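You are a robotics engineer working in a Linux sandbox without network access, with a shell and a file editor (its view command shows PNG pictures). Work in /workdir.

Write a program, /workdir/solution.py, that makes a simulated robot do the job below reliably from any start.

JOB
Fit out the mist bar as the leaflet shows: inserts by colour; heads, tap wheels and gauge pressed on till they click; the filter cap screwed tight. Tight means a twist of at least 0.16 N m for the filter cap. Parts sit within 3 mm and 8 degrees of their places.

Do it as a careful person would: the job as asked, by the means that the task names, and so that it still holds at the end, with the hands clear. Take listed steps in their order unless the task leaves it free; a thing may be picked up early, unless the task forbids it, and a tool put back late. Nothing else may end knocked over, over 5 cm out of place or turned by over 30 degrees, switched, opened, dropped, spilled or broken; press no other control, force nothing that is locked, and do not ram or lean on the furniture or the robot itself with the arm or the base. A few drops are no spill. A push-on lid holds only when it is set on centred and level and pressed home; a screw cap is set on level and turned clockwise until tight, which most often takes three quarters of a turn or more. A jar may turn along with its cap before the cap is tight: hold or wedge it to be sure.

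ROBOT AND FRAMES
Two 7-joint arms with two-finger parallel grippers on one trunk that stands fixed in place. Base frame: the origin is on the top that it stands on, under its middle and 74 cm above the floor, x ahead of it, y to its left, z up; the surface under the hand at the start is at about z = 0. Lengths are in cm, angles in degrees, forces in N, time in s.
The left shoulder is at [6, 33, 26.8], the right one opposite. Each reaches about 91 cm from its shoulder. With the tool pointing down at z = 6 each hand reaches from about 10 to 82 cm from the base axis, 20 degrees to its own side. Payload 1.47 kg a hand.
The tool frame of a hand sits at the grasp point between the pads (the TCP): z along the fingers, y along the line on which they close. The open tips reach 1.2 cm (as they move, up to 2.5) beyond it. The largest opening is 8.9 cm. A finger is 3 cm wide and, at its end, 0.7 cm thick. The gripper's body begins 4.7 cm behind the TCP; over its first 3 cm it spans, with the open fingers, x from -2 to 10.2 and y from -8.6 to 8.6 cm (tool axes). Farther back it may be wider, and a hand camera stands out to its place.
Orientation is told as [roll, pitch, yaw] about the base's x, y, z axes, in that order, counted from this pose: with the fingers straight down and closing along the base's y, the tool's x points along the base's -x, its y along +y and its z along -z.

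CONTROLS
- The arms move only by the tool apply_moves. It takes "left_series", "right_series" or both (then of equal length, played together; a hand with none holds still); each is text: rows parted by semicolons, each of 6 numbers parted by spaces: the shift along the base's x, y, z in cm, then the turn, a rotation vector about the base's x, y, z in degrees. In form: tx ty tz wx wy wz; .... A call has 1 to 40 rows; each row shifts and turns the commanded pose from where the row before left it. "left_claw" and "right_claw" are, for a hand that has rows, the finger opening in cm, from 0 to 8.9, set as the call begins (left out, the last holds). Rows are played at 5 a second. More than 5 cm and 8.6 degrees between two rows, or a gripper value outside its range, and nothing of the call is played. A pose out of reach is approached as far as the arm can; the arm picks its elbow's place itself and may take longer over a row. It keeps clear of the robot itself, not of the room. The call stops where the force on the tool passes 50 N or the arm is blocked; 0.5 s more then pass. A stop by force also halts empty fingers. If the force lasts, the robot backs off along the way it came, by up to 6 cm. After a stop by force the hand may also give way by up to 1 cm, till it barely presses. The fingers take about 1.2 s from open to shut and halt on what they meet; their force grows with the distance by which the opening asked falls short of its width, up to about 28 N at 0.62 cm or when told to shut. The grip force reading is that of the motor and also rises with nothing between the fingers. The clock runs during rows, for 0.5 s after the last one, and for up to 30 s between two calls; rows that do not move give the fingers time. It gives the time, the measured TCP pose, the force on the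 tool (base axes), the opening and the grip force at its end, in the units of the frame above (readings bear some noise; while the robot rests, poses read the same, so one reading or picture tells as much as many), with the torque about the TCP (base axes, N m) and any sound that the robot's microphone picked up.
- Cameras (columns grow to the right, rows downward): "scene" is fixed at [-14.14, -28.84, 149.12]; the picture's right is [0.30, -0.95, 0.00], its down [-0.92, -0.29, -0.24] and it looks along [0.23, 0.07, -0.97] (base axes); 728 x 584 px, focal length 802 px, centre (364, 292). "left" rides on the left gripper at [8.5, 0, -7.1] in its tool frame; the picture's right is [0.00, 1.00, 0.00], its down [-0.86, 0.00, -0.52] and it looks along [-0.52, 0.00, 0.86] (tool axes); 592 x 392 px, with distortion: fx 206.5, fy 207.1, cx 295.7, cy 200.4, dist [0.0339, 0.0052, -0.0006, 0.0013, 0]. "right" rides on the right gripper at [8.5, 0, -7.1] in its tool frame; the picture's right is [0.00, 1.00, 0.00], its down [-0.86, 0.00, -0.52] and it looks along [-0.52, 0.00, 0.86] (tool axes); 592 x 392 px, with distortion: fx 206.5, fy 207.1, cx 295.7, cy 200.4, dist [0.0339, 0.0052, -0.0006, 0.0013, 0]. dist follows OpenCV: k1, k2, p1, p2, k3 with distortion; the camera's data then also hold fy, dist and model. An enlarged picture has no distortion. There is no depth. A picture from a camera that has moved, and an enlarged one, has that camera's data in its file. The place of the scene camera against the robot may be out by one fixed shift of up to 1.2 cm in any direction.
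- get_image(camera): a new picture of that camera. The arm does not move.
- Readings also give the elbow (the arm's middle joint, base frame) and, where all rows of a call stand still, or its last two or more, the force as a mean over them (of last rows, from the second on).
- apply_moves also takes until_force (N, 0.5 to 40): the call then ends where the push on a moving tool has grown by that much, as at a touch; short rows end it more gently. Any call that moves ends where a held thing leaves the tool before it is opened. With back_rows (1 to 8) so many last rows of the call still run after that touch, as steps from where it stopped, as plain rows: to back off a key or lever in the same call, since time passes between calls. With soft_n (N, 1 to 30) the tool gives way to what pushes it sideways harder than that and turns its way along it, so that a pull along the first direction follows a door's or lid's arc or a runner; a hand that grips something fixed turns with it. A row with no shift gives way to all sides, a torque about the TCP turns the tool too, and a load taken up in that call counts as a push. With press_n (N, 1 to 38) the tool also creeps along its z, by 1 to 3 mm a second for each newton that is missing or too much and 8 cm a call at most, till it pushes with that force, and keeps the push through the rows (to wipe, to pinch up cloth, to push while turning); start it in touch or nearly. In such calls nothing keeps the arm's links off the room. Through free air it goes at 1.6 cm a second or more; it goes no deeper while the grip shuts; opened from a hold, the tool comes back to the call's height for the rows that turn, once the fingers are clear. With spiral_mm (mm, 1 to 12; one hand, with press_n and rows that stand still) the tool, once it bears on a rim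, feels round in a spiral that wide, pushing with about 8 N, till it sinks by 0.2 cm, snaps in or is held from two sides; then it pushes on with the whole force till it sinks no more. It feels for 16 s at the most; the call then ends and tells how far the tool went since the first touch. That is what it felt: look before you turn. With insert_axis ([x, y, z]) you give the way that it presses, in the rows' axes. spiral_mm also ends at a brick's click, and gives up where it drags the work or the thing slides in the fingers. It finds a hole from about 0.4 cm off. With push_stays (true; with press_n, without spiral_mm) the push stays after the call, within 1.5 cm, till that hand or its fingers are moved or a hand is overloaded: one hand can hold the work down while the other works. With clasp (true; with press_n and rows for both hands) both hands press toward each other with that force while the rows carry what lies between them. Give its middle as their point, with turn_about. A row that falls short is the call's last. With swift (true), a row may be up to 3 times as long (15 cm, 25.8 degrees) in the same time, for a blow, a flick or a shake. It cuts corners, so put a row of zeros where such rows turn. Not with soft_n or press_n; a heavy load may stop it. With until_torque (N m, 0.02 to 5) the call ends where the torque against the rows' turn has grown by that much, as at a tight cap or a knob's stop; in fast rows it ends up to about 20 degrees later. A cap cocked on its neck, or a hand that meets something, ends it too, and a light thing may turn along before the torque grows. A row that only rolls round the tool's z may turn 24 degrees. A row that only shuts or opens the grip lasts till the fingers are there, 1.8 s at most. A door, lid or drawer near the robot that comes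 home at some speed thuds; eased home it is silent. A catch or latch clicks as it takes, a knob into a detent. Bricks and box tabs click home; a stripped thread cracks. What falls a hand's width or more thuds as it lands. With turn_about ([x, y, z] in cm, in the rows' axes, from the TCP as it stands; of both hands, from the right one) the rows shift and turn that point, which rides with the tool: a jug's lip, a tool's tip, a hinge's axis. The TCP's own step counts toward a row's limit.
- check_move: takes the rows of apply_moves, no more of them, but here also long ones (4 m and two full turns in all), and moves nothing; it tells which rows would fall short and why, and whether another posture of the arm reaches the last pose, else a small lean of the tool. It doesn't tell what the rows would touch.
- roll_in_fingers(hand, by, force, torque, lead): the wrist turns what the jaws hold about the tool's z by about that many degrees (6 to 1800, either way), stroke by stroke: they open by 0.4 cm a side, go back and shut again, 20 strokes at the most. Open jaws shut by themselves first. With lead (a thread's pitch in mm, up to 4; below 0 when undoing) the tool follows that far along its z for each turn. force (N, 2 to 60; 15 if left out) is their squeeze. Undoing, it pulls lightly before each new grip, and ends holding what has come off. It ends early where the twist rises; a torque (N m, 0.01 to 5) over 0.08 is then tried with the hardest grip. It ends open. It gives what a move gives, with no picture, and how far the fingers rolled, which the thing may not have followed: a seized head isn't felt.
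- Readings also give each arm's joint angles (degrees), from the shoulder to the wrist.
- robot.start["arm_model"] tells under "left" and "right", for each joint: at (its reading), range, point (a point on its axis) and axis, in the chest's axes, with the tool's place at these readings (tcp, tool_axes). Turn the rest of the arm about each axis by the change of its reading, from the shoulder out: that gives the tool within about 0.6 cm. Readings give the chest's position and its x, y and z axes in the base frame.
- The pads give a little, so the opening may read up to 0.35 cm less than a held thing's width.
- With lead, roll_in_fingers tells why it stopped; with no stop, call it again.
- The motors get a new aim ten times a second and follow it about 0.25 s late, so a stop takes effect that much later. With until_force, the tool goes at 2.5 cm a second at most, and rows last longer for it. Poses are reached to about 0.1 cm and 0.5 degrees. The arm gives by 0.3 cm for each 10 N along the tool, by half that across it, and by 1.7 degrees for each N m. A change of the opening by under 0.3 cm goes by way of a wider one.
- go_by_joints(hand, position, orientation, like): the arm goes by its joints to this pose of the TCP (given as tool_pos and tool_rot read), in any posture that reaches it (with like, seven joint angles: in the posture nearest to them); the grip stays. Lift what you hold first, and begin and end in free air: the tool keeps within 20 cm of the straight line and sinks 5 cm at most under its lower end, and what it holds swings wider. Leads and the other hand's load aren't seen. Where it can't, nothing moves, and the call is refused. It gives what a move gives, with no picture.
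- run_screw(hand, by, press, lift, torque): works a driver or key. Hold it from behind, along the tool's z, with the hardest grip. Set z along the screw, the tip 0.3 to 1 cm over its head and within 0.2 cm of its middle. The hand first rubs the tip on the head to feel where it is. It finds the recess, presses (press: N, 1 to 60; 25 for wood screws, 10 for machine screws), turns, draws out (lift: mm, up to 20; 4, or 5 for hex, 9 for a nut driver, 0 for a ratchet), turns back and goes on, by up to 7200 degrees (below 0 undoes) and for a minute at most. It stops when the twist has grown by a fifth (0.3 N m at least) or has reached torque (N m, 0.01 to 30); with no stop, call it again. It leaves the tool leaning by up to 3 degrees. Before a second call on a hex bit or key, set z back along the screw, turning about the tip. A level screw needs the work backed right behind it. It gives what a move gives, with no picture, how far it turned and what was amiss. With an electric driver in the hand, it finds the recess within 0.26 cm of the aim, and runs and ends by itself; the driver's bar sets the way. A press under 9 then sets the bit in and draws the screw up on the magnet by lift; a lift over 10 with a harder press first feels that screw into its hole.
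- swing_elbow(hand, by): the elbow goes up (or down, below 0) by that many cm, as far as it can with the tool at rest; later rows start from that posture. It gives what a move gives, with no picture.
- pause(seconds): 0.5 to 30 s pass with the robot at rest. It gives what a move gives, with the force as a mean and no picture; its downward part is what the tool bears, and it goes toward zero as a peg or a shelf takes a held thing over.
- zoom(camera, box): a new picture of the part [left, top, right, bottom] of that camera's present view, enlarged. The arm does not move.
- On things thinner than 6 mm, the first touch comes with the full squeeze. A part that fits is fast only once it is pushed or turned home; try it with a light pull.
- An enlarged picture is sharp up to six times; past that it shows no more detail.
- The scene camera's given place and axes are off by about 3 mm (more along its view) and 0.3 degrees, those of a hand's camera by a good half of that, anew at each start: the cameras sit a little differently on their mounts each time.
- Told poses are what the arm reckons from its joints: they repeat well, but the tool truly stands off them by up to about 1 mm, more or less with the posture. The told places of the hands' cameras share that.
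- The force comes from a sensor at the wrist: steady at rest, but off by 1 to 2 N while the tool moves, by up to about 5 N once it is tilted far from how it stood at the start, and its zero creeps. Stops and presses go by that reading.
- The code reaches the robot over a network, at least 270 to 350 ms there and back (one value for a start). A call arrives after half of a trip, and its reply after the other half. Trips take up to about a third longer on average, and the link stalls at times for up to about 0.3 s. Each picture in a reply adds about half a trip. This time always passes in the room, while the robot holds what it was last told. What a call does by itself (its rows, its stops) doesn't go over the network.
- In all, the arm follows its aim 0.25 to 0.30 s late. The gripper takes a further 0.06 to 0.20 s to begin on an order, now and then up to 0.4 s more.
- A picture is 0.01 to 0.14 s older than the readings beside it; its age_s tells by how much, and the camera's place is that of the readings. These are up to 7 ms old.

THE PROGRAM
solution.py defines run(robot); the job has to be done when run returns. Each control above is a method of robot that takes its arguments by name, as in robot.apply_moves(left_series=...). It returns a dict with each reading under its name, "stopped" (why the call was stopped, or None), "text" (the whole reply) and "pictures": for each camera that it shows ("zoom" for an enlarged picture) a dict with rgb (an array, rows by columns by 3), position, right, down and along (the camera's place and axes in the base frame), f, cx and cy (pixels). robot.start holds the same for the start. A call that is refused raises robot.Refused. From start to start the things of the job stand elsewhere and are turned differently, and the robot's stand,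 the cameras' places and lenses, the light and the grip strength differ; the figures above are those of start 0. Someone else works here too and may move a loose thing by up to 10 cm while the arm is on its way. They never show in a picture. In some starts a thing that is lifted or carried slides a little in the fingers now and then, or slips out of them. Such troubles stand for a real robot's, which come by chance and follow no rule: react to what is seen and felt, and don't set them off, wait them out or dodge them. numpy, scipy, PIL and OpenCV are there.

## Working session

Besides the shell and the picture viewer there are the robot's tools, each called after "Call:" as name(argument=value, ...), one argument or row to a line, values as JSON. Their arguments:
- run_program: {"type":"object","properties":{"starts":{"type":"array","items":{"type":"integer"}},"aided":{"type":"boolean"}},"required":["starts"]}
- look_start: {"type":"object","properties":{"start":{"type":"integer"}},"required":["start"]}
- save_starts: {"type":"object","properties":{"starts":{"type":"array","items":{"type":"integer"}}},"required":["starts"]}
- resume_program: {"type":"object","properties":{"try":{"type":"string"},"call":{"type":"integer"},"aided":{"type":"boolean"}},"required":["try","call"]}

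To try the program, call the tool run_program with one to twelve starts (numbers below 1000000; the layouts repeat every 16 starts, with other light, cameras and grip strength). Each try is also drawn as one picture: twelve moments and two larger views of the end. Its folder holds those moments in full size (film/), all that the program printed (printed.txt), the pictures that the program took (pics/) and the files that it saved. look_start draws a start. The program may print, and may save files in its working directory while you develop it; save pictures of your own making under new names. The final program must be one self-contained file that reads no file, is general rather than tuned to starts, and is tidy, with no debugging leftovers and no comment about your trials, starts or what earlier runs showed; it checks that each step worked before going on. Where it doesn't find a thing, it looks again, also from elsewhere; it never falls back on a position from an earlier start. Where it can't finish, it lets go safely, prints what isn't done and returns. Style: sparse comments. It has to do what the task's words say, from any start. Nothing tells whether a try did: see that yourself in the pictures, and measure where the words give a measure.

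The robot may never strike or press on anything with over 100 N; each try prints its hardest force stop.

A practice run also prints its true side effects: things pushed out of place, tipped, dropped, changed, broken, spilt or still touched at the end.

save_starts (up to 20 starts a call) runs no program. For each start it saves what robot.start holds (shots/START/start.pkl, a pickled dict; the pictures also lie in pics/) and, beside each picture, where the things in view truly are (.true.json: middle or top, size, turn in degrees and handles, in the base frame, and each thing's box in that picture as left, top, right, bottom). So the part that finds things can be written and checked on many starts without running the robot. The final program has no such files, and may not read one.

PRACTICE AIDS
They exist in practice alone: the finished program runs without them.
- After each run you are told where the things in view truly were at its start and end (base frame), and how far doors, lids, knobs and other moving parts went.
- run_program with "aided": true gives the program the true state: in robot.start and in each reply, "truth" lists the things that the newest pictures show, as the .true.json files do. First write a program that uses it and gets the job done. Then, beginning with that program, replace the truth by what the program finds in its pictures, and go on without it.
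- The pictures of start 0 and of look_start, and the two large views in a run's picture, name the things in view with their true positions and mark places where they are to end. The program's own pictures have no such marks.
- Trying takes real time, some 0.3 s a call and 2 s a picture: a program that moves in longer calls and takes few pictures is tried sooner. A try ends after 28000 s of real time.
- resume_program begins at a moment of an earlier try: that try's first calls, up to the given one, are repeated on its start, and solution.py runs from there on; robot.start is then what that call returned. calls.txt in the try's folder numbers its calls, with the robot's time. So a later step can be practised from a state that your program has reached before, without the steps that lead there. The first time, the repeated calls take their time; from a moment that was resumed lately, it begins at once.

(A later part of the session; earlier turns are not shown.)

```bash
cd /workdir && cp -r dev /tmp/dev_v4 && cp solution.py /tmp/solution_v4.py && ls runs/019_start38 runs/019_start38/film && for s in 38 40 44 46 47 32 34 35; do echo "== $s"; grep -c "heard: snap" runs/019_start$s/log.txt; grep -n "roll_in\|torque" runs/019_start$s/log.txt | cut -c1-420; grep -n "^!!" runs/019_start$s/log.txt; done
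```

```text
runs/019_start38:
calls.txt
film
film.png
log.txt
pics
printed.txt
solution.py

runs/019_start38/film:
00_0s.png
01_23s.png
02_58s.png
03_105s.png
04_148s.png
05_187s.png
06_263s.png
07_329s.png
08_456s.png
09_571s.png
10_745s.png
11_877s.png
== 38
11
517:  #422 837.8 L [39.36 4.07 8.67 -20.60 0.10] F[-0.1, 0.0, 0.6] g7.28 j[8, 9, 32, 134, -7] {'hand': 'left', 'by': 1440, 'force': 30, 'torque': 0.24, 'lead': 2} ['fingers rolled: 1010.0', 'strokes: 7']
520:  #425 866.0 L [39.33 4.10 8.15 157.40 0.10] F[-0.2, 0.2, 0.3] g7.16 j[25, 8, 16, 134, -3] {'hand': 'left', 'by': 1440, 'force': 30, 'torque': 0.24, 'lead': 2} ['fingers rolled: 41.0', 'strokes: 2', 'stopped: the twist at the wrist rose to the torque asked for']
== 40
11
726:  #610 998.3 L [41.01 14.55 9.03 0.70 -0.10] F[0.2, 0.2, 0.1] g7.16 j[20, -1, 8, 143, 1] {'hand': 'left', 'by': 1440, 'force': 30, 'torque': 0.24, 'lead': 2} ['fingers rolled: 990.0', 'strokes: 7']
729:  #613 1028.5 L [41.04 14.55 7.99 61.10 0.30] F[0.0, 0.0, -0.1] g7.20 j[18, 1, 9, 144, 0] {'hand': 'left', 'by': 1440, 'force': 30, 'torque': 0.24, 'lead': 2} ['fingers rolled: 132.0', 'strokes: 3', 'stopped: the twist at the wrist rose to the torque asked for']
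47:!! the wheel is not where it should be
336:!! there is no way to grip the red insert
369:!! there is no way to grip the red insert
402:!! there is no way to grip the red insert
435:!! there is no way to grip the red insert
638:!! the gauge has turned in the fingers
== 44
11
590:  #484 961.5 L [37.73 23.39 8.54 4.60 -0.10] F[0.9, 0.1, -0.5] g7.11 j[29, -12, -12, 156, -5] {'hand': 'left', 'by': 1440, 'force': 30, 'torque': 0.24, 'lead': 2} ['fingers rolled: 990.0', 'strokes: 7']
593:  #487 990.3 L [37.68 23.43 8.12 90.80 -0.10] F[1.0, 0.4, -0.1] g7.21 j[19, -11, -2, 156, -1] {'hand': 'left', 'by': 1440, 'force': 30, 'torque': 0.24, 'lead': 2} ['fingers rolled: 84.0', 'strokes: 3', 'stopped: the twist at the wrist rose to the torque asked for']
362:!! the fingers did not get down around the head
467:!! the screen is not where it should be
== 46
11
604:  #491 956.2 L [40.24 9.27 8.53 -6.20 -0.30] F[-0.5, 0.5, 0.2] g7.16 j[-82, -8, 117, 139, 12] {'hand': 'left', 'by': 1440, 'force': 30, 'torque': 0.24, 'lead': 2} ['fingers rolled: 1000.0', 'strokes: 7']
607:  #494 984.6 L [40.33 9.17 8.05 90.90 -0.50] F[-0.7, 0.0, -0.3] g7.21 j[-68, -22, 104, 137, 31] {'hand': 'left', 'by': 1440, 'force': 30, 'torque': 0.24, 'lead': 2} ['fingers rolled: 63.0', 'strokes: 3', 'stopped: the twist at the wrist rose to the torque asked for']
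47:!! the wheel is not where it should be
== 47
11
552:  #451 928.0 L [35.88 2.85 8.57 -64.40 -0.10] F[0.1, 0.1, 0.0] g7.28 j[-32, 23, 77, 136, -32] {'hand': 'left', 'by': 1440, 'force': 30, 'torque': 0.24, 'lead': 2} ['fingers rolled: 1060.0', 'strokes: 7']
555:  #454 954.5 L [35.82 2.88 8.14 103.40 0.00] F[-0.2, -0.2, -0.5] g7.16 j[-3, 8, 48, 138, -10] {'hand': 'left', 'by': 1440, 'force': 30, 'torque': 0.24, 'lead': 2} ['fingers rolled: 10.0', 'strokes: 2', 'stopped: the twist at the wrist rose to the torque asked for']
== 32
11
612:  #500 973.8 L [39.96 4.80 8.58 -17.50 -0.90] F[-0.7, 0.6, -0.3] g7.16 j[10, 8, 30, 134, -7] {'hand': 'left', 'by': 1440, 'force': 30, 'torque': 0.24, 'lead': 2} ['fingers rolled: 1000.0', 'strokes: 7']
615:  #503 1003.1 L [39.87 4.84 8.14 141.60 -0.20] F[-0.6, 0.8, -0.8] g7.20 j[7, 10, 33, 134, -8] {'hand': 'left', 'by': 1440, 'force': 30, 'torque': 0.24, 'lead': 2} ['fingers rolled: 67.0', 'strokes: 3', 'stopped: the twist at the wrist rose to the torque asked for']
507:!! the gauge has turned in the fingers
587:!! the cap does not rest as it seemed to
== 34
11
608:  #480 911.7 L [42.34 22.16 8.66 9.20 0.30] F[0.3, -0.3, 0.3] g7.11 j[15, -3, 1, 146, 1] {'hand': 'left', 'by': 1440, 'force': 30, 'torque': 0.24, 'lead': 2} ['head pan, tilt: [12.0, 65.0]', 'fingers rolled: 980.0', 'strokes: 6']
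611:  #483 940.4 L [42.35 22.15 8.14 92.50 0.10] F[0.0, -0.2, 0.1] g7.11 j[13, -2, 4, 147, 0] {'hand': 'left', 'by': 1440, 'force': 30, 'torque': 0.24, 'lead': 2} ['head pan, tilt: [12.0, 65.0]', 'fingers rolled: 85.0', 'strokes: 3', 'stopped: the twist at the wrist rose to the torque asked for']
381:!! the head does not go down to its seat
499:!! the head does not go down to its seat
== 35
11
548:  #443 836.5 L [39.35 18.95 8.60 -0.80 -0.30] F[0.8, 0.0, 1.3] g7.25 j[21, -6, 2, 150, -1] {'hand': 'left', 'by': 1440, 'force': 30, 'torque': 0.24, 'lead': 2} ['fingers rolled: 990.0', 'strokes: 7']
551:  #446 865.2 L [39.31 18.90 8.07 89.30 -0.40] F[0.7, 0.2, 1.4] g7.22 j[16, -5, 8, 150, 0] {'hand': 'left', 'by': 1440, 'force': 30, 'torque': 0.24, 'lead': 2} ['fingers rolled: 84.0', 'strokes: 3', 'stopped: the twist at the wrist rose to the torque asked for']
```

View /workdir/runs/019_start40/film.png

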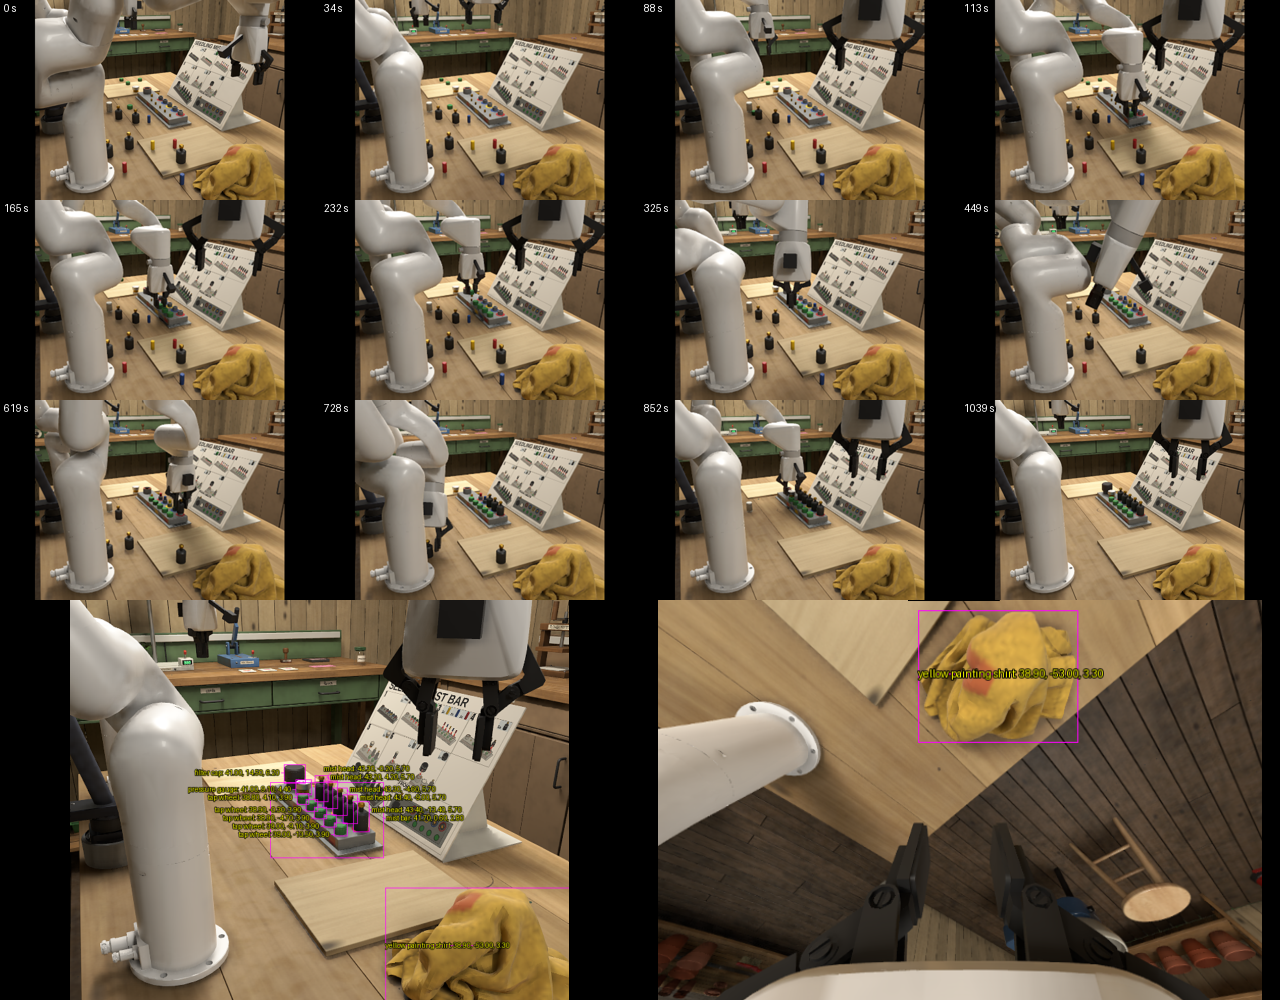

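```bash
cd /workdir && sed -n 300,480p runs/019_start40/log.txt | cut -c1-260
```

```text
measure_held <blue [-0.18 -0.17 2.91] l180.0 h161 s0.94> tilt -0.0
  #244 414.0 R [43.31 -0.19 9.50 270.90 0.10] F[0.6, -0.1, 0.3] g1.20 j[-79, -33, 116, 119, 38] {'until_force': 6} 
  #245 416.0 R [43.31 -0.19 8.00 270.40 0.00] F[0.4, 0.4, 0.3] g1.20 j[-81, -34, 118, 119, 40] {'until_force': 3.5} 
  #246 417.8 R [43.33 -0.16 7.41 270.90 0.00] F[-0.1, -0.3, 0.9] g1.20 j[-82, -35, 118, 119, 41] {'until_force': 3.5} ['stopped in row 5 (right hand): the force on the tool changed by as much as was asked; the commanded pose now l']
  #247 420.1 R [43.33 -0.16 7.40 270.90 0.00] F[0.3, 0.1, 0.4] g2.08 j[-82, -35, 118, 119, 41] {'right_claw': 2.1} 
  #248 421.3 R [43.36 -0.19 10.63 270.80 0.10] F[0.4, 0.4, -0.1] g2.08 j[-78, -32, 114, 118, 37]  
  #249 423.1 R [43.36 -0.18 10.61 270.80 0.00] F[0.2, 0.3, 0.1] g0.00 j[-78, -32, 114, 118, 37] {'right_claw': 0.0} 
  #250 426.2 R [43.33 -0.16 8.44 270.90 0.00] F[0.2, -0.3, 0.8] g0.00 j[-80, -34, 117, 119, 40] {'until_force': 3} ['stopped in row 11 (right hand): the force on the tool changed by as much as was asked; the commanded pose now ']
press  R <blue y4.4> 3 -> 0.00
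fit  R <blue y4.4> -> True
  #252 430.7 R [29.90 -53.97 31.97 225.10 0.00] F[0.4, 0.0, -0.1] g0.00 j[-79, -37, 27, 130, 16]  
  #254 433.0 R [17.93 -36.80 21.73 150.10 -24.70] F[0.0, -0.4, 1.2] g0.00 j[-83, -72, 42, 154, 24]  
  #255 pic
locate <red [14.76 -34.93 1.56] l0.2 h9 s0.98> 1 -> <red [14.73 -34.91 1.50] l0.0 h42 s1.00>
examine  R <red [14.81 -34.86 1.59] l0.2 h-83 s0.94> 150.00 False -> [<red [14.73 -34.91 1.50] l0.0 h42 s1.00> []]
  #257 437.7 R [30.02 -54.09 31.94 224.90 -0.40] F[0.3, 0.5, 0.3] g0.00 j[-77, -36, 26, 130, 15]  
  #258 check R [[16.39 -35.87 11.00 150.00 -25.00] [16.39 -35.87 7.00 150.00 -25.00] [16.39 -35.87 3.70 150.00 -25.00]] l short: row 6, 7 (row 6: the arm would meet the robot's body; short by 4.0 cm and 0.0 degrees; another posture of the arm reaches the last 
  #259 check R [[22.17 -37.47 11.00 150.00 -25.00] [16.39 -35.87 7.00 150.00 -25.00] [16.39 -35.87 3.70 150.00 -25.00]] l short: row 7 (row 7: the arm would meet the robot's body; short by 1.2 cm and 0.0 degrees; another posture of the arm reaches the last pos
  #260 check R [[36.05 -59.39 31.94 224.90 0.00] [44.55 -43.67 11.00 150.00 0.00] [16.39 -35.87 11.00 150.00 -25.00] [16.39 -35.87 7.00 150.00 -25.00] [16.39 -35.87 3.70 150.00 -25.00]] l short: row 13, 14 (row 13: the arm would meet the robot's body; short by
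  #261 check R [[36.05 -59.39 31.94 224.90 0.00] [44.55 -43.67 11.00 150.00 0.00] [22.17 -37.47 11.00 150.00 -25.00] [16.39 -35.87 7.00 150.00 -25.00] [16.39 -35.87 3.70 150.00 -25.00]] l short: row 13 (row 13: the arm would meet the robot's body; short by 1.2
  #262 check R [[16.58 -34.42 11.00 195.00 -25.00] [16.58 -34.42 7.00 195.00 -25.00] [16.58 -34.42 3.70 195.00 -25.00]] l short: row 7, 8 (row 7: the arm would meet the robot's body; short by 4.0 cm and 0.0 degrees; another posture of the arm reaches the last 
  #263 check R [[22.52 -35.22 11.00 195.00 -25.00] [16.58 -34.42 7.00 195.00 -25.00] [16.58 -34.42 3.70 195.00 -25.00]] l short: row 7 (row 7: the arm would meet the robot's body; short by 1.1 cm and 0.0 degrees; another posture of the arm reaches the last pos
  #264 check R [[36.05 -59.39 31.94 224.90 0.00] [45.64 -38.35 11.00 195.00 0.00] [16.58 -34.42 11.00 195.00 -25.00] [16.58 -34.42 7.00 195.00 -25.00] [16.58 -34.42 3.70 195.00 -25.00]] l short: row 13, 14 (row 13: the arm would meet the robot's body; short by
  #265 check R [[36.05 -59.39 31.94 224.90 0.00] [45.64 -38.35 11.00 195.00 0.00] [22.52 -35.22 11.00 195.00 -25.00] [16.58 -34.42 7.00 195.00 -25.00] [16.58 -34.42 3.70 195.00 -25.00]] l short: row 13 (row 13: the arm would meet the robot's body; short by 1.1
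  #266 check R [[16.15 -36.33 11.00 135.00 -30.00] [16.15 -36.33 7.00 135.00 -30.00] [16.15 -36.33 3.57 135.00 -30.00]] l short: row 7, 8 (row 7: the arm would meet the robot's body; short by 3.5 cm and 0.0 degrees; another posture of the arm reaches the last 
  #267 check R [[21.85 -38.21 11.00 135.00 -30.00] [16.15 -36.33 7.00 135.00 -30.00] [16.15 -36.33 3.57 135.00 -30.00]] l short: row 8 (row 8: the arm would meet the robot's body; short by 1.7 cm and 0.0 degrees; another posture of the arm reaches the last pos
  #268 check R [[36.05 -59.39 31.94 224.90 0.00] [43.99 -45.50 11.00 135.00 0.00] [16.15 -36.33 11.00 135.00 -30.00] [16.15 -36.33 7.00 135.00 -30.00] [16.15 -36.33 3.57 135.00 -30.00]] l short: row 13, 14 (row 13: the arm would meet the robot's body; short by
  #269 check R [[36.05 -59.39 31.94 224.90 0.00] [43.99 -45.50 11.00 135.00 0.00] [21.85 -38.21 11.00 135.00 -30.00] [16.15 -36.33 7.00 135.00 -30.00] [16.15 -36.33 3.57 135.00 -30.00]] l short: row 13, 14 (row 13: the arm would meet the robot's body; short by
  #270 check R [[16.47 -33.91 11.00 210.00 -30.00] [16.47 -33.91 7.00 210.00 -30.00] [16.47 -33.91 3.57 210.00 -30.00]] l short: row 7, 8 (row 7: the arm would meet the robot's body; short by 4.0 cm and 0.0 degrees; another posture of the arm reaches the last 
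  #271 check R [[22.45 -34.44 11.00 210.00 -30.00] [16.47 -33.91 7.00 210.00 -30.00] [16.47 -33.91 3.57 210.00 -30.00]] l short: row 7 (row 7: the arm would meet the robot's body; short by 1.2 cm and 0.0 degrees; another posture of the arm reaches the last pos
  #272 check R [[36.05 -59.39 31.94 224.90 0.00] [45.85 -36.49 11.00 210.00 0.00] [16.47 -33.91 11.00 210.00 -30.00] [16.47 -33.91 7.00 210.00 -30.00] [16.47 -33.91 3.57 210.00 -30.00]] l short: row 13, 14 (row 13: the arm would meet the robot's body; short by
  #273 check R [[36.05 -59.39 31.94 224.90 0.00] [45.85 -36.49 11.00 210.00 0.00] [22.45 -34.44 11.00 210.00 -30.00] [16.47 -33.91 7.00 210.00 -30.00] [16.47 -33.91 3.57 210.00 -30.00]] l short: row 13 (row 13: the arm would meet the robot's body; short by 2.4
  #274 check R [[15.69 -36.57 11.00 120.00 -25.00] [15.69 -36.57 7.00 120.00 -25.00] [15.69 -36.57 3.70 120.00 -25.00]] l short: row 7, 8 (row 7: the arm would meet the robot's body; short by 3.9 cm and 0.0 degrees; another posture of the arm reaches the last 
  #275 check R [[21.32 -38.64 11.00 120.00 -25.00] [15.69 -36.57 7.00 120.00 -25.00] [15.69 -36.57 3.70 120.00 -25.00]] l short: row 8 (row 8: the arm would meet the robot's body; short by 1.1 cm and 0.0 degrees; another posture of the arm reaches the last pos
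  #276 check R [[26.29 -50.81 31.94 224.90 0.00] [31.33 -42.34 11.00 120.00 0.00] [15.69 -36.57 11.00 120.00 -25.00] [15.69 -36.57 7.00 120.00 -25.00] [15.69 -36.57 3.70 120.00 -25.00]] l short: row 11, 12 (row 11: the arm would meet the robot's body; short by
  #277 check R [[26.29 -50.81 31.94 224.90 0.00] [31.33 -42.34 11.00 120.00 0.00] [21.32 -38.64 11.00 120.00 -25.00] [15.69 -36.57 7.00 120.00 -25.00] [15.69 -36.57 3.70 120.00 -25.00]] l short: row 11 (row 11: the arm would meet the robot's body; short by 1.2
!! there is no way to grip the red insert
  #279 447.1 R [17.83 -36.77 21.52 149.86 -24.90] F[0.2, -0.4, 1.2] g0.00 j[-82, -72, 42, 154, 24]  
  #280 pic
locate <red [14.74 -34.94 1.55] l0.2 h-3 s0.99> 1 -> <red [14.72 -34.92 1.50] l0.0 h21 s1.00>
  #282 451.0 R [30.01 -54.08 32.09 225.20 0.20] F[0.0, -0.3, 0.1] g0.00 j[-77, -35, 26, 130, 15]  
  #284 454.5 R [13.60 -41.28 22.66 81.20 -30.20] F[-1.0, -2.4, 1.1] g0.00 j[-101, -57, 19, 157, 19]  
  #285 pic
  #287 458.1 R [29.96 -54.08 32.03 225.30 0.20] F[0.4, 0.0, 0.2] g0.00 j[-59, -33, 13, 131, 8]  
  #289 460.5 R [18.08 -33.78 18.82 201.20 -30.20] F[1.2, 1.9, 1.0] g0.00 j[-45, -65, 46, 159, 18]  
  #290 pic
locate <red [14.72 -34.92 1.50] l0.0 h21 s1.00> 3 -> <red [14.72 -34.92 1.50] l0.0 h87 s0.93>
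examine  R <red [14.73 -34.91 1.50] l0.0 h42 s1.00> 150.00 True -> [<red [14.72 -34.92 1.50] l0.0 h87 s0.93> [  ]]
  #292 464.0 R [30.04 -53.95 32.04 225.00 -0.10] F[0.0, 0.3, -0.1] g0.00 j[-60, -33, 14, 130, 8]  
  #293 check R [[16.38 -35.87 11.00 150.00 -25.00] [16.38 -35.87 7.00 150.00 -25.00] [16.38 -35.87 3.70 150.00 -25.00]] l short: row 6, 7 (row 6: the arm would meet the robot's body; short by 3.8 cm and 0.0 degrees; another posture of the arm reaches the last 
  #294 check R [[22.16 -37.48 11.00 150.00 -25.00] [16.38 -35.87 7.00 150.00 -25.00] [16.38 -35.87 3.70 150.00 -25.00]] l short: row 7 (row 7: the arm would meet the robot's body; short by 1.7 cm and 0.0 degrees; another posture of the arm reaches the last pos
  #295 check R [[36.15 -59.28 32.04 225.00 0.00] [44.54 -43.70 11.00 150.00 0.00] [16.38 -35.87 11.00 150.00 -25.00] [16.38 -35.87 7.00 150.00 -25.00] [16.38 -35.87 3.70 150.00 -25.00]] l short: row 13, 14 (row 13: the arm would meet the robot's body; short by
  #296 check R [[36.15 -59.28 32.04 225.00 0.00] [44.54 -43.70 11.00 150.00 0.00] [22.16 -37.48 11.00 150.00 -25.00] [16.38 -35.87 7.00 150.00 -25.00] [16.38 -35.87 3.70 150.00 -25.00]] l short: row 14 (row 14: the arm would meet the robot's body; short by 2.8
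  #297 check R [[16.57 -34.42 11.00 195.00 -25.00] [16.57 -34.42 7.00 195.00 -25.00] [16.57 -34.42 3.70 195.00 -25.00]] l short: row 6, 7, 8 (row 6: the arm would meet the robot's body; short by 0.3 cm and 0.0 degrees; another posture of the arm reaches the la
  #298 check R [[22.51 -35.23 11.00 195.00 -25.00] [16.57 -34.42 7.00 195.00 -25.00] [16.57 -34.42 3.70 195.00 -25.00]] l short: row 7 (row 7: the arm would meet the robot's body; short by 1.1 cm and 0.0 degrees; another posture of the arm reaches the last pos
  #299 check R [[36.15 -59.28 32.04 225.00 0.00] [45.64 -38.37 11.00 195.00 0.00] [16.57 -34.42 11.00 195.00 -25.00] [16.57 -34.42 7.00 195.00 -25.00] [16.57 -34.42 3.70 195.00 -25.00]] l short: row 13, 14 (row 13: the arm would meet the robot's body; short by
  #300 check R [[36.15 -59.28 32.04 225.00 0.00] [45.64 -38.37 11.00 195.00 0.00] [22.51 -35.23 11.00 195.00 -25.00] [16.57 -34.42 7.00 195.00 -25.00] [16.57 -34.42 3.70 195.00 -25.00]] l short: row 13 (row 13: the arm would meet the robot's body; short by 1.1
  #301 check R [[16.14 -36.34 11.00 135.00 -30.00] [16.14 -36.34 7.00 135.00 -30.00] [16.14 -36.34 3.57 135.00 -30.00]] l short: row 7, 8 (row 7: the arm would meet the robot's body; short by 3.6 cm and 0.0 degrees; another posture of the arm reaches the last 
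  #302 check R [[21.84 -38.22 11.00 135.00 -30.00] [16.14 -36.34 7.00 135.00 -30.00] [16.14 -36.34 3.57 135.00 -30.00]] l short: row 8, 9 (row 8: the arm would meet the robot's body; short by 0.3 cm and 0.0 degrees; another posture of the arm reaches the last 
  #303 check R [[36.15 -59.28 32.04 225.00 0.00] [43.98 -45.53 11.00 135.00 0.00] [16.14 -36.34 11.00 135.00 -30.00] [16.14 -36.34 7.00 135.00 -30.00] [16.14 -36.34 3.57 135.00 -30.00]] l short: row 14, 15 (row 14: the arm would meet the robot's body; short by
  #304 check R [[36.15 -59.28 32.04 225.00 0.00] [43.98 -45.53 11.00 135.00 0.00] [21.84 -38.22 11.00 135.00 -30.00] [16.14 -36.34 7.00 135.00 -30.00] [16.14 -36.34 3.57 135.00 -30.00]] l short: row 14, 15 (row 14: the arm would meet the robot's body; short by
  #305 check R [[16.46 -33.92 11.00 210.00 -30.00] [16.46 -33.92 7.00 210.00 -30.00] [16.46 -33.92 3.57 210.00 -30.00]] l short: row 6, 7, 8 (row 6: the arm would meet the robot's body; short by 0.3 cm and 0.0 degrees; another posture of the arm reaches the la
  #306 check R [[22.44 -34.44 11.00 210.00 -30.00] [16.46 -33.92 7.00 210.00 -30.00] [16.46 -33.92 3.57 210.00 -30.00]] l short: row 7, 8 (row 7: the arm would meet the robot's body; short by 1.1 cm and 0.0 degrees; another posture of the arm reaches the last 
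  #307 check R [[36.15 -59.28 32.04 225.00 0.00] [45.84 -36.51 11.00 210.00 0.00] [16.46 -33.92 11.00 210.00 -30.00] [16.46 -33.92 7.00 210.00 -30.00] [16.46 -33.92 3.57 210.00 -30.00]] l short: row 13, 14 (row 13: the arm would meet the robot's body; short by
  #308 check R [[36.15 -59.28 32.04 225.00 0.00] [45.84 -36.51 11.00 210.00 0.00] [22.44 -34.44 11.00 210.00 -30.00] [16.46 -33.92 7.00 210.00 -30.00] [16.46 -33.92 3.57 210.00 -30.00]] l short: row 13, 14 (row 13: the arm would meet the robot's body; short by
  #309 check R [[15.68 -36.57 11.00 120.00 -25.00] [15.68 -36.57 7.00 120.00 -25.00] [15.68 -36.57 3.70 120.00 -25.00]] l short: row 7, 8 (row 7: the arm would meet the robot's body; short by 3.8 cm and 0.0 degrees; another posture of the arm reaches the last 
  #310 check R [[21.30 -38.65 11.00 120.00 -25.00] [15.68 -36.57 7.00 120.00 -25.00] [15.68 -36.57 3.70 120.00 -25.00]] l short: row 8 (row 8: the arm would meet the robot's body; short by 2.3 cm and 0.0 degrees; another posture of the arm reaches the last pos
  #311 check R [[26.35 -50.73 32.04 225.00 0.00] [31.32 -42.36 11.00 120.00 0.00] [15.68 -36.57 11.00 120.00 -25.00] [15.68 -36.57 7.00 120.00 -25.00] [15.68 -36.57 3.70 120.00 -25.00]] l short: row 11, 12 (row 11: the arm would meet the robot's body; short by
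  #312 check R [[26.35 -50.73 32.04 225.00 0.00] [31.32 -42.36 11.00 120.00 0.00] [21.30 -38.65 11.00 120.00 -25.00] [15.68 -36.57 7.00 120.00 -25.00] [15.68 -36.57 3.70 120.00 -25.00]] l short: row 11 (row 11: the arm would meet the robot's body; short by 2.3
!! there is no way to grip the red insert
  #314 473.3 R [17.78 -36.83 21.49 150.00 -24.80] F[0.1, -0.3, 1.2] g0.00 j[-69, -63, 34, 156, 19]  
  #315 pic
locate <red [14.75 -34.93 1.54] l0.2 h-2 s0.96> 1 -> <red [14.72 -34.91 1.50] l0.0 h23 s1.00>
  #317 477.5 R [29.98 -54.06 31.98 225.00 -0.30] F[-0.2, 0.2, 0.2] g0.00 j[-59, -32, 14, 130, 7]  
  #319 480.6 R [13.71 -41.34 22.74 82.25 -29.80] F[-1.1, -2.6, 1.5] g0.00 j[-100, -57, 19, 157, 19]  
  #320 pic
  #322 484.2 R [30.02 -53.98 31.98 225.20 0.00] F[-0.2, 0.7, -0.3] g0.00 j[-58, -33, 13, 131, 7]  
  #324 486.6 R [17.99 -33.75 18.77 202.45 -30.00] F[0.9, 1.3, 0.6] g0.00 j[-44, -66, 46, 159, 18]  
  #325 pic
locate <red [14.72 -34.91 1.50] l0.0 h23 s1.00> 3 -> <red [14.72 -34.93 1.50] l0.0 h117 s0.93>
examine  R <red [14.72 -34.92 1.50] l0.0 h87 s0.93> 150.00 True -> [<red [14.72 -34.93 1.50] l0.0 h117 s0.93> [  ]]
  #327 490.2 R [30.11 -54.03 32.05 224.90 0.00] F[0.2, 0.0, -0.6] g0.00 j[-59, -32, 13, 130, 7]  
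  #328 check R [[16.37 -35.88 11.00 150.00 -25.00] [16.37 -35.88 7.00 150.00 -25.00] [16.37 -35.88 3.70 150.00 -25.00]] l short: row 6, 7 (row 6: the arm would meet the robot's body; short by 3.8 cm and 0.0 degrees; another posture of the arm reaches the last 
  #329 check R [[22.15 -37.49 11.00 150.00 -25.00] [16.37 -35.88 7.00 150.00 -25.00] [16.37 -35.88 3.70 150.00 -25.00]] l short: row 7 (row 7: the arm would meet the robot's body; short by 1.5 cm and 0.0 degrees; another posture of the arm reaches the last pos
  #330 check R [[36.14 -59.29 32.05 224.90 0.00] [44.53 -43.73 11.00 150.00 0.00] [16.37 -35.88 11.00 150.00 -25.00] [16.37 -35.88 7.00 150.00 -25.00] [16.37 -35.88 3.70 150.00 -25.00]] l short: row 13, 14 (row 13: the arm would meet the robot's body; short by
  #331 check R [[36.14 -59.29 32.05 224.90 0.00] [44.53 -43.73 11.00 150.00 0.00] [22.15 -37.49 11.00 150.00 -25.00] [16.37 -35.88 7.00 150.00 -25.00] [16.37 -35.88 3.70 150.00 -25.00]] l short: row 13, 14 (row 13: the arm would meet the robot's body; short by
< truncated lines 87-89 >
...] [45.63 -38.40 11.00 195.00 0.00] [16.56 -34.43 11.00 195.00 -25.00] [16.56 -34.43 7.00 195.00 -25.00] [16.56 -34.43 3.70 195.00 -25.00]] l short: row 13, 14 (row 13: the arm would meet the robot's body; short by
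  #335 check R [[36.14 -59.29 32.05 224.90 0.00] [45.63 -38.40 11.00 195.00 0.00] [22.51 -35.24 11.00 195.00 -25.00] [16.56 -34.43 7.00 195.00 -25.00] [16.56 -34.43 3.70 195.00 -25.00]] l short: row 13 (row 13: the arm would meet the robot's body; short by 1.2
  #336 check R [[16.14 -36.34 11.00 135.00 -30.00] [16.14 -36.34 7.00 135.00 -30.00] [16.14 -36.34 3.57 135.00 -30.00]] l short: row 7, 8 (row 7: the arm would meet the robot's body; short by 3.5 cm and 0.0 degrees; another posture of the arm reaches the last 
  #337 check R [[21.83 -38.23 11.00 135.00 -30.00] [16.14 -36.34 7.00 135.00 -30.00] [16.14 -36.34 3.57 135.00 -30.00]] l short: row 8, 9 (row 8: the arm would meet the robot's body; short by 0.3 cm and 0.0 degrees; another posture of the arm reaches the last 
  #338 check R [[36.14 -59.29 32.05 224.90 0.00] [43.98 -45.56 11.00 135.00 0.00] [16.14 -36.34 11.00 135.00 -30.00] [16.14 -36.34 7.00 135.00 -30.00] [16.14 -36.34 3.57 135.00 -30.00]] l short: row 13, 14 (row 13: the arm would meet the robot's body; short by
  #339 check R [[36.14 -59.29 32.05 224.90 0.00] [43.98 -45.56 11.00 135.00 0.00] [21.83 -38.23 11.00 135.00 -30.00] [16.14 -36.34 7.00 135.00 -30.00] [16.14 -36.34 3.57 135.00 -30.00]] l short: row 13, 14 (row 13: the arm would meet the robot's body; short by
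  #340 check R [[16.46 -33.92 11.00 210.00 -30.00] [16.46 -33.92 7.00 210.00 -30.00] [16.46 -33.92 3.57 210.00 -30.00]] l short: row 7, 8 (row 7: the arm would meet the robot's body; short by 4.0 cm and 0.0 degrees; another posture of the arm reaches the last 
  #341 check R [[22.43 -34.46 11.00 210.00 -30.00] [16.46 -33.92 7.00 210.00 -30.00] [16.46 -33.92 3.57 210.00 -30.00]] l short: row 7, 8 (row 7: the arm would meet the robot's body; short by 0.9 cm and 0.0 degrees; another posture of the arm reaches the last 
  #342 check R [[36.14 -59.29 32.05 224.90 0.00] [45.84 -36.54 11.00 210.00 0.00] [16.46 -33.92 11.00 210.00 -30.00] [16.46 -33.92 7.00 210.00 -30.00] [16.46 -33.92 3.57 210.00 -30.00]] l short: row 13, 14 (row 13: the arm would meet the robot's body; short by
  #343 check R [[36.14 -59.29 32.05 224.90 0.00] [45.84 -36.54 11.00 210.00 0.00] [22.43 -34.46 11.00 210.00 -30.00] [16.46 -33.92 7.00 210.00 -30.00] [16.46 -33.92 3.57 210.00 -30.00]] l short: row 13, 14 (row 13: the arm would meet the robot's body; short by
  #344 check R [[15.67 -36.58 11.00 120.00 -25.00] [15.67 -36.58 7.00 120.00 -25.00] [15.67 -36.58 3.70 120.00 -25.00]] l short: row 7, 8 (row 7: the arm would meet the robot's body; short by 3.8 cm and 0.0 degrees; another posture of the arm reaches the last 
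  #345 check R [[21.30 -38.66 11.00 120.00 -25.00] [15.67 -36.58 7.00 120.00 -25.00] [15.67 -36.58 3.70 120.00 -25.00]] l short: row 8 (row 8: the arm would meet the robot's body; short by 2.1 cm and 0.0 degrees; another posture of the arm reaches the last pos
  #346 check R [[26.34 -50.74 32.05 224.90 0.00] [31.31 -42.38 11.00 120.00 0.00] [15.67 -36.58 11.00 120.00 -25.00] [15.67 -36.58 7.00 120.00 -25.00] [15.67 -36.58 3.70 120.00 -25.00]] l short: row 11, 12 (row 11: the arm would meet the robot's body; short by
  #347 check R [[26.34 -50.74 32.05 224.90 0.00] [31.31 -42.38 11.00 120.00 0.00] [21.30 -38.66 11.00 120.00 -25.00] [15.67 -36.58 7.00 120.00 -25.00] [15.67 -36.58 3.70 120.00 -25.00]] l short: row 11 (row 11: the arm would meet the robot's body; short by 2.3
!! there is no way to grip the red insert
  #349 499.6 R [17.74 -36.80 21.52 150.36 -24.70] F[0.6, -0.6, 0.8] g0.00 j[-68, -62, 34, 156, 19]  
  #350 pic
locate <red [14.76 -34.95 1.56] l0.3 h-14 s0.98> 1 -> <red [14.73 -34.93 1.50] l0.0 h5 s1.00>
  #352 503.6 R [29.99 -54.08 32.03 224.70 -0.10] F[-0.1, 0.1, -0.1] g0.00 j[-59, -32, 13, 130, 7]  
  #354 506.8 R [13.43 -41.32 22.77 79.55 -30.20] F[-1.7, -2.3, 0.9] g0.00 j[-101, -57, 18, 157, 19]  
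  #355 pic
  #357 510.4 R [29.97 -53.97 32.05 225.00 0.00] F[0.1, 0.3, 0.3] g0.00 j[-58, -32, 13, 130, 7]  
  #359 512.7 R [18.24 -34.78 18.77 184.90 -29.90] F[0.8, 1.4, 0.8] g0.00 j[-52, -61, 44, 158, 18]  
  #360 pic
locate <red [14.73 -34.93 1.50] l0.0 h5 s1.00> 3 -> <red [14.71 -34.92 1.50] l0.0 h90 s0.94>
examine  R <red [14.72 -34.93 1.50] l0.0 h117 s0.93> 150.00 True -> [<red [14.71 -34.92 1.50] l0.0 h90 s0.94> [  ]]
  #362 516.2 R [30.01 -54.03 32.04 224.90 0.10] F[0.0, 0.7, 0.0] g0.00 j[-58, -32, 13, 130, 7]  
  #363 check R [[16.36 -35.88 11.00 150.00 -25.00] [16.36 -35.88 7.00 150.00 -25.00] [16.36 -35.88 3.70 150.00 -25.00]] l short: row 6, 7 (row 6: the arm would meet the robot's body; short by 3.6 cm and 0.0 degrees; another posture of the arm reaches the last 
  #364 check R [[22.14 -37.49 11.00 150.00 -25.00] [16.36 -35.88 7.00 150.00 -25.00] [16.36 -35.88 3.70 150.00 -25.00]] l short: row 7 (row 7: the arm would meet the robot's body; short by 1.1 cm and 0.0 degrees; another posture of the arm reaches the last pos
  #365 check R [[36.08 -59.35 32.04 224.90 0.00] [44.53 -43.72 11.00 150.00 0.00] [16.36 -35.88 11.00 150.00 -25.00] [16.36 -35.88 7.00 150.00 -25.00] [16.36 -35.88 3.70 150.00 -25.00]] l short: row 13, 14 (row 13: the arm would meet the robot's body; short by
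  #366 check R [[36.08 -59.35 32.04 224.90 0.00] [44.53 -43.72 11.00 150.00 0.00] [22.14 -37.49 11.00 150.00 -25.00] [16.36 -35.88 7.00 150.00 -25.00] [16.36 -35.88 3.70 150.00 -25.00]] l short: row 14 (row 14: the arm would meet the robot's body; short by 2.4
  #367 check R [[16.55 -34.43 11.00 195.00 -25.00] [16.55 -34.43 7.00 195.00 -25.00] [16.55 -34.43 3.70 195.00 -25.00]] l short: row 7, 8 (row 7: the arm would meet the robot's body; short by 4.0 cm and 0.0 degrees; another posture of the arm reaches the last 
  #368 check R [[22.50 -35.24 11.00 195.00 -25.00] [16.55 -34.43 7.00 195.00 -25.00] [16.55 -34.43 3.70 195.00 -25.00]] l short: row 7 (row 7: the arm would meet the robot's body; short by 1.1 cm and 0.0 degrees; another posture of the arm reaches the last pos
  #369 check R [[36.08 -59.35 32.04 224.90 0.00] [45.63 -38.39 11.00 195.00 0.00] [16.55 -34.43 11.00 195.00 -25.00] [16.55 -34.43 7.00 195.00 -25.00] [16.55 -34.43 3.70 195.00 -25.00]] l short: row 13, 14 (row 13: the arm would meet the robot's body; short by
  #370 check R [[36.08 -59.35 32.04 224.90 0.00] [45.63 -38.39 11.00 195.00 0.00] [22.50 -35.24 11.00 195.00 -25.00] [16.55 -34.43 7.00 195.00 -25.00] [16.55 -34.43 3.70 195.00 -25.00]] l short: row 13 (row 13: the arm would meet the robot's body; short by 1.1
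  #371 check R [[16.13 -36.34 11.00 135.00 -30.00] [16.13 -36.34 7.00 135.00 -30.00] [16.13 -36.34 3.57 135.00 -30.00]] l short: row 7, 8 (row 7: the arm would meet the robot's body; short by 3.5 cm and 0.0 degrees; another posture of the arm reaches the last 
  #372 check R [[21.83 -38.22 11.00 135.00 -30.00] [16.13 -36.34 7.00 135.00 -30.00] [16.13 -36.34 3.57 135.00 -30.00]] l short: row 8, 9 (row 8: the arm would meet the robot's body; short by 0.3 cm and 0.0 degrees; another posture of the arm reaches the last 
  #373 check R [[36.08 -59.35 32.04 224.90 0.00] [43.98 -45.55 11.00 135.00 0.00] [16.13 -36.34 11.00 135.00 -30.00] [16.13 -36.34 7.00 135.00 -30.00] [16.13 -36.34 3.57 135.00 -30.00]] l short: row 13, 14 (row 13: the arm would meet the robot's body; short by
  #374 check R [[36.08 -59.35 32.04 224.90 0.00] [43.98 -45.55 11.00 135.00 0.00] [21.83 -38.22 11.00 135.00 -30.00] [16.13 -36.34 7.00 135.00 -30.00] [16.13 -36.34 3.57 135.00 -30.00]] l short: row 14 (row 14: the arm would meet the robot's body; short by 2.4
  #375 check R [[16.45 -33.92 11.00 210.00 -30.00] [16.45 -33.92 7.00 210.00 -30.00] [16.45 -33.92 3.57 210.00 -30.00]] l short: row 7, 8 (row 7: the arm would meet the robot's body; short by 4.0 cm and 0.0 degrees; another posture of the arm reaches the last 
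  #376 check R [[22.42 -34.45 11.00 210.00 -30.00] [16.45 -33.92 7.00 210.00 -30.00] [16.45 -33.92 3.57 210.00 -30.00]] l short: row 7 (row 7: the arm would meet the robot's body; short by 2.4 cm and 0.0 degrees; another posture of the arm reaches the last pos
  #377 check R [[36.08 -59.35 32.04 224.90 0.00] [45.84 -36.53 11.00 210.00 0.00] [16.45 -33.92 11.00 210.00 -30.00] [16.45 -33.92 7.00 210.00 -30.00] [16.45 -33.92 3.57 210.00 -30.00]] l short: row 13, 14 (row 13: the arm would meet the robot's body; short by
  #378 check R [[36.08 -59.35 32.04 224.90 0.00] [45.84 -36.53 11.00 210.00 0.00] [22.42 -34.45 11.00 210.00 -30.00] [16.45 -33.92 7.00 210.00 -30.00] [16.45 -33.92 3.57 210.00 -30.00]] l short: row 13, 14 (row 13: the arm would meet the robot's body; short by
  #379 check R [[15.66 -36.57 11.00 120.00 -25.00] [15.66 -36.57 7.00 120.00 -25.00] [15.66 -36.57 3.70 120.00 -25.00]] l short: row 7, 8 (row 7: the arm would meet the robot's body; short by 3.8 cm and 0.0 degrees; another posture of the arm reaches the last 
  #380 check R [[21.29 -38.66 11.00 120.00 -25.00] [15.66 -36.57 7.00 120.00 -25.00] [15.66 -36.57 3.70 120.00 -25.00]] l short: row 8 (row 8: the arm would meet the robot's body; short by 1.8 cm and 0.0 degrees; another posture of the arm reaches the last pos
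  #381 check R [[26.31 -50.78 32.04 224.90 0.00] [31.32 -42.38 11.00 120.00 0.00] [15.66 -36.57 11.00 120.00 -25.00] [15.66 -36.57 7.00 120.00 -25.00] [15.66 -36.57 3.70 120.00 -25.00]] l short: row 11, 12 (row 11: the arm would meet the robot's body; short by
  #382 check R [[26.31 -50.78 32.04 224.90 0.00] [31.32 -42.38 11.00 120.00 0.00] [21.29 -38.66 11.00 120.00 -25.00] [15.66 -36.57 7.00 120.00 -25.00] [15.66 -36.57 3.70 120.00 -25.00]] l short: row 11 (row 11: the arm would meet the robot's body; short by 2.0
!! there is no way to grip the red insert
  #384 525.6 R [17.78 -36.87 21.52 150.12 -25.10] F[-0.2, -0.5, 1.3] g0.00 j[-68, -62, 34, 156, 19]  
  #385 pic
locate <red [14.75 -34.93 1.55] l0.2 h-23 s0.98> 1 -> <red [14.72 -34.91 1.50] l0.0 h-12 s1.00>
  #387 529.4 R [30.03 -54.00 32.04 225.00 0.10] F[-0.1, 0.1, -0.5] g0.00 j[-58, -32, 13, 130, 7]  
  #389 531.7 R [17.20 -32.42 18.78 227.65 -30.10] F[1.8, 2.1, -0.2] g0.00 j[-27, -73, 46, 162, 17]  
  #390 pic
  #392 534.3 R [18.23 -35.79 18.80 167.50 -30.10] F[-0.1, 0.4, 1.1] g0.00 j[-64, -59, 44, 157, 21]  
  #393 pic
locate <red [14.72 -34.91 1.50] l0.0 h-12 s1.00> 3 -> <red [14.74 -34.90 1.50] l0.0 h148 s0.98>
examine  R <red [14.71 -34.92 1.50] l0.0 h90 s0.94> 150.00 True -> [<red [14.74 -34.90 1.50] l0.0 h148 s0.98> [  ]]
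  #395 538.4 R [29.96 -53.92 31.99 224.80 0.00] F[0.0, 0.1, -0.2] g0.00 j[-62, -33, 16, 131, 9]  
  #396 check R [[16.39 -35.85 11.00 150.00 -25.00] [16.39 -35.85 7.00 150.00 -25.00] [16.39 -35.85 3.70 150.00 -25.00]] l short: row 6, 7 (row 6: the arm would meet the robot's body; short by 3.5 cm and 0.0 degrees; another posture of the arm reaches the last 
  #397 check R [[22.17 -37.45 11.00 150.00 -25.00] [16.39 -35.85 7.00 150.00 -25.00] [16.39 -35.85 3.70 150.00 -25.00]] l short: row 7 (row 7: the arm would meet the robot's body; short by 2.0 cm and 0.0 degrees; another posture of the arm reaches the last pos
  #398 check R [[36.12 -59.31 31.99 224.80 0.00] [44.56 -43.62 11.00 150.00 0.00] [16.39 -35.85 11.00 150.00 -25.00] [16.39 -35.85 7.00 150.00 -25.00] [16.39 -35.85 3.70 150.00 -25.00]] l short: row 13, 14 (row 13: the arm would meet the robot's body; short by
  #400 544.7 R [16.53 -35.94 7.08 150.32 -24.90] F[0.1, 0.0, 0.7] g2.79 j[-48, -44, 34, 176, 25] {'right_claw': 2.8000040853671835} 
  #401 pic
locate <red [14.74 -34.90 1.50] l0.0 h148 s0.98> 4 -> <red [14.74 -34.90 1.50] l0.0 h141 s0.97>
  #402 548.7 R [16.50 -35.91 3.90 150.36 -24.90] F[0.4, -0.2, 1.4] g2.79 j[-44, -33, 31, 178, 23] {'until_force': 4} 
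  #403 550.8 R [16.49 -35.91 3.90 150.36 -24.90] F[-0.1, -0.3, 1.4] g1.20 j[-44, -33, 31, 178, 23] {'right_claw': 0.0} 
pick  <red [14.74 -34.90 1.50] l0.0 h148 s0.98> <red y8.8> [  ] -> <right [16.39 -35.86 3.70 150.00 -25.00] gap2.8 fin-25 e1 room0.34 held[-0.80 0.00 2.80]>
  #404 check R [[16.49 -35.91 13.50 150.36 -24.90] [31.44 -25.42 13.50 196.56 -25.00] [31.44 -25.42 6.00 196.56 -25.00] [31.44 -25.42 3.90 196.56 -25.00]] l short: row 1, 2 (row 1: the arm would meet the robot's body; short by 4.0 cm and 0.0 degrees; another p
  #406 554.5 R [31.47 -25.41 6.03 196.48 -24.90] F[1.0, 1.1, 0.3] g1.20 j[-35, -1, 52, 148, 1]  
  #407 pic
in_fingers <red [29.54 -25.99 3.63] l0.2 h135 s0.00> -> <red [29.52 -26.07 3.70] l0.2 h137 s0.85>
measure_held <red [-0.88 0.07 2.98] l155.0 h-180 s0.85> tilt -25.0
  #408 558.0 R [31.47 -25.33 4.78 196.46 -25.30] F[0.7, 0.9, 1.2] g1.20 j[-35, 3, 52, 148, -3] {'until_force': 2.5} ['stopped in row 11 (right hand): the force on the tool changed by as much as was asked; the commanded pose now ']
  #409 560.2 R [31.47 -25.32 4.78 196.46 -25.30] F[0.9, 1.0, 0.5] g2.56 j[-35, 3, 52, 148, -3] {'right_claw': 2.5999999999999996} 
  #411 563.2 R [26.73 -31.14 17.16 240.30 0.40] F[0.6, 0.3, 0.0] g2.56 j[-11, -58, 16, 168, 14]  
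  #412 pic
locate <red [29.34 -26.10 1.65] l2.7 h55 s0.92> 1 -> <red [29.44 -25.95 2.40] l0.0 h-172 s0.94>
examine  R <red [29.50 -25.98 2.46] l0.3 h-0 s1.00> 240.00 False -> [<red [29.44 -25.95 2.40] l0.0 h-172 s0.94> []]
  #414 567.3 R [29.46 -25.93 7.93 239.70 -0.10] F[0.2, 0.0, 0.1] g2.75 j[-7, -34, 30, 171, 25] {'right_claw': 2.800001675986932} 
  #415 pic
locate <red [29.44 -25.95 2.40] l0.0 h-172 s0.94> 2 -> <red [29.43 -25.94 2.40] l0.0 h-142 s0.98>
  #416 570.8 R [29.46 -25.94 5.41 240.10 -0.10] F[0.2, -0.1, 0.2] g2.75 j[-8, -27, 32, 173, 26] {'until_force': 4} 
  #417 572.8 R [29.45 -25.95 5.41 240.10 -0.10] F[0.0, -0.1, 0.2] g1.20 j[-8, -27, 32, 173, 26] {'right_claw': 0.0} 
pick  <red [29.44 -25.95 2.40] l0.0 h-172 s0.94> <red y8.8> [] -> <right [29.43 -25.94 5.37 240.00 0.00] gap2.8 fin0 e0 room3.89 held[0.00 0.00 2.97]>
  #419 576.4 R [43.30 4.16 10.95 270.60 -0.10] F[0.1, -0.1, -0.2] g1.20 j[4, 26, 44, 112, -23]  
  #420 pic
fit_bar [<bar [43.21 -4.77] 0.64> 0.88] [-0.05 0.17 -0.08 0.16 0.22 0.17]
in_fingers <red [43.30 4.16 7.94] l0.1 h91 s0.00> -> <red [43.16 4.12 7.96] l0.1 h89 s0.92>
measure_held <red [-0.03 -0.14 2.99] l180.0 h170 s0.92> tilt -0.0
  #421 578.5 R [43.34 4.07 9.67 270.60 -0.10] F[-0.1, 0.1, -0.1] g1.20 j[5, 27, 44, 113, -24] {'until_force': 6} 
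  #422 580.3 R [43.32 4.12 8.88 270.60 -0.10] F[-0.4, -0.2, -0.1] g1.20 j[6, 28, 43, 113, -25] {'until_force': 3.5} ['stopped in row 5 (right hand): the force on the tool changed by as much as was asked; the commanded pose now l']
  #423 584.4 R [43.29 4.04 7.51 271.20 0.10] F[0.1, 0.0, 0.1] g1.20 j[6, 29, 42, 114, -27] {'press_n': 5, 'spiral_mm': 4} ['the right tool went since the first touch: [-0.04, -0.07, -1.4]', 'stopped in row 3 (right hand): it sank and bears again, or is held fr
```

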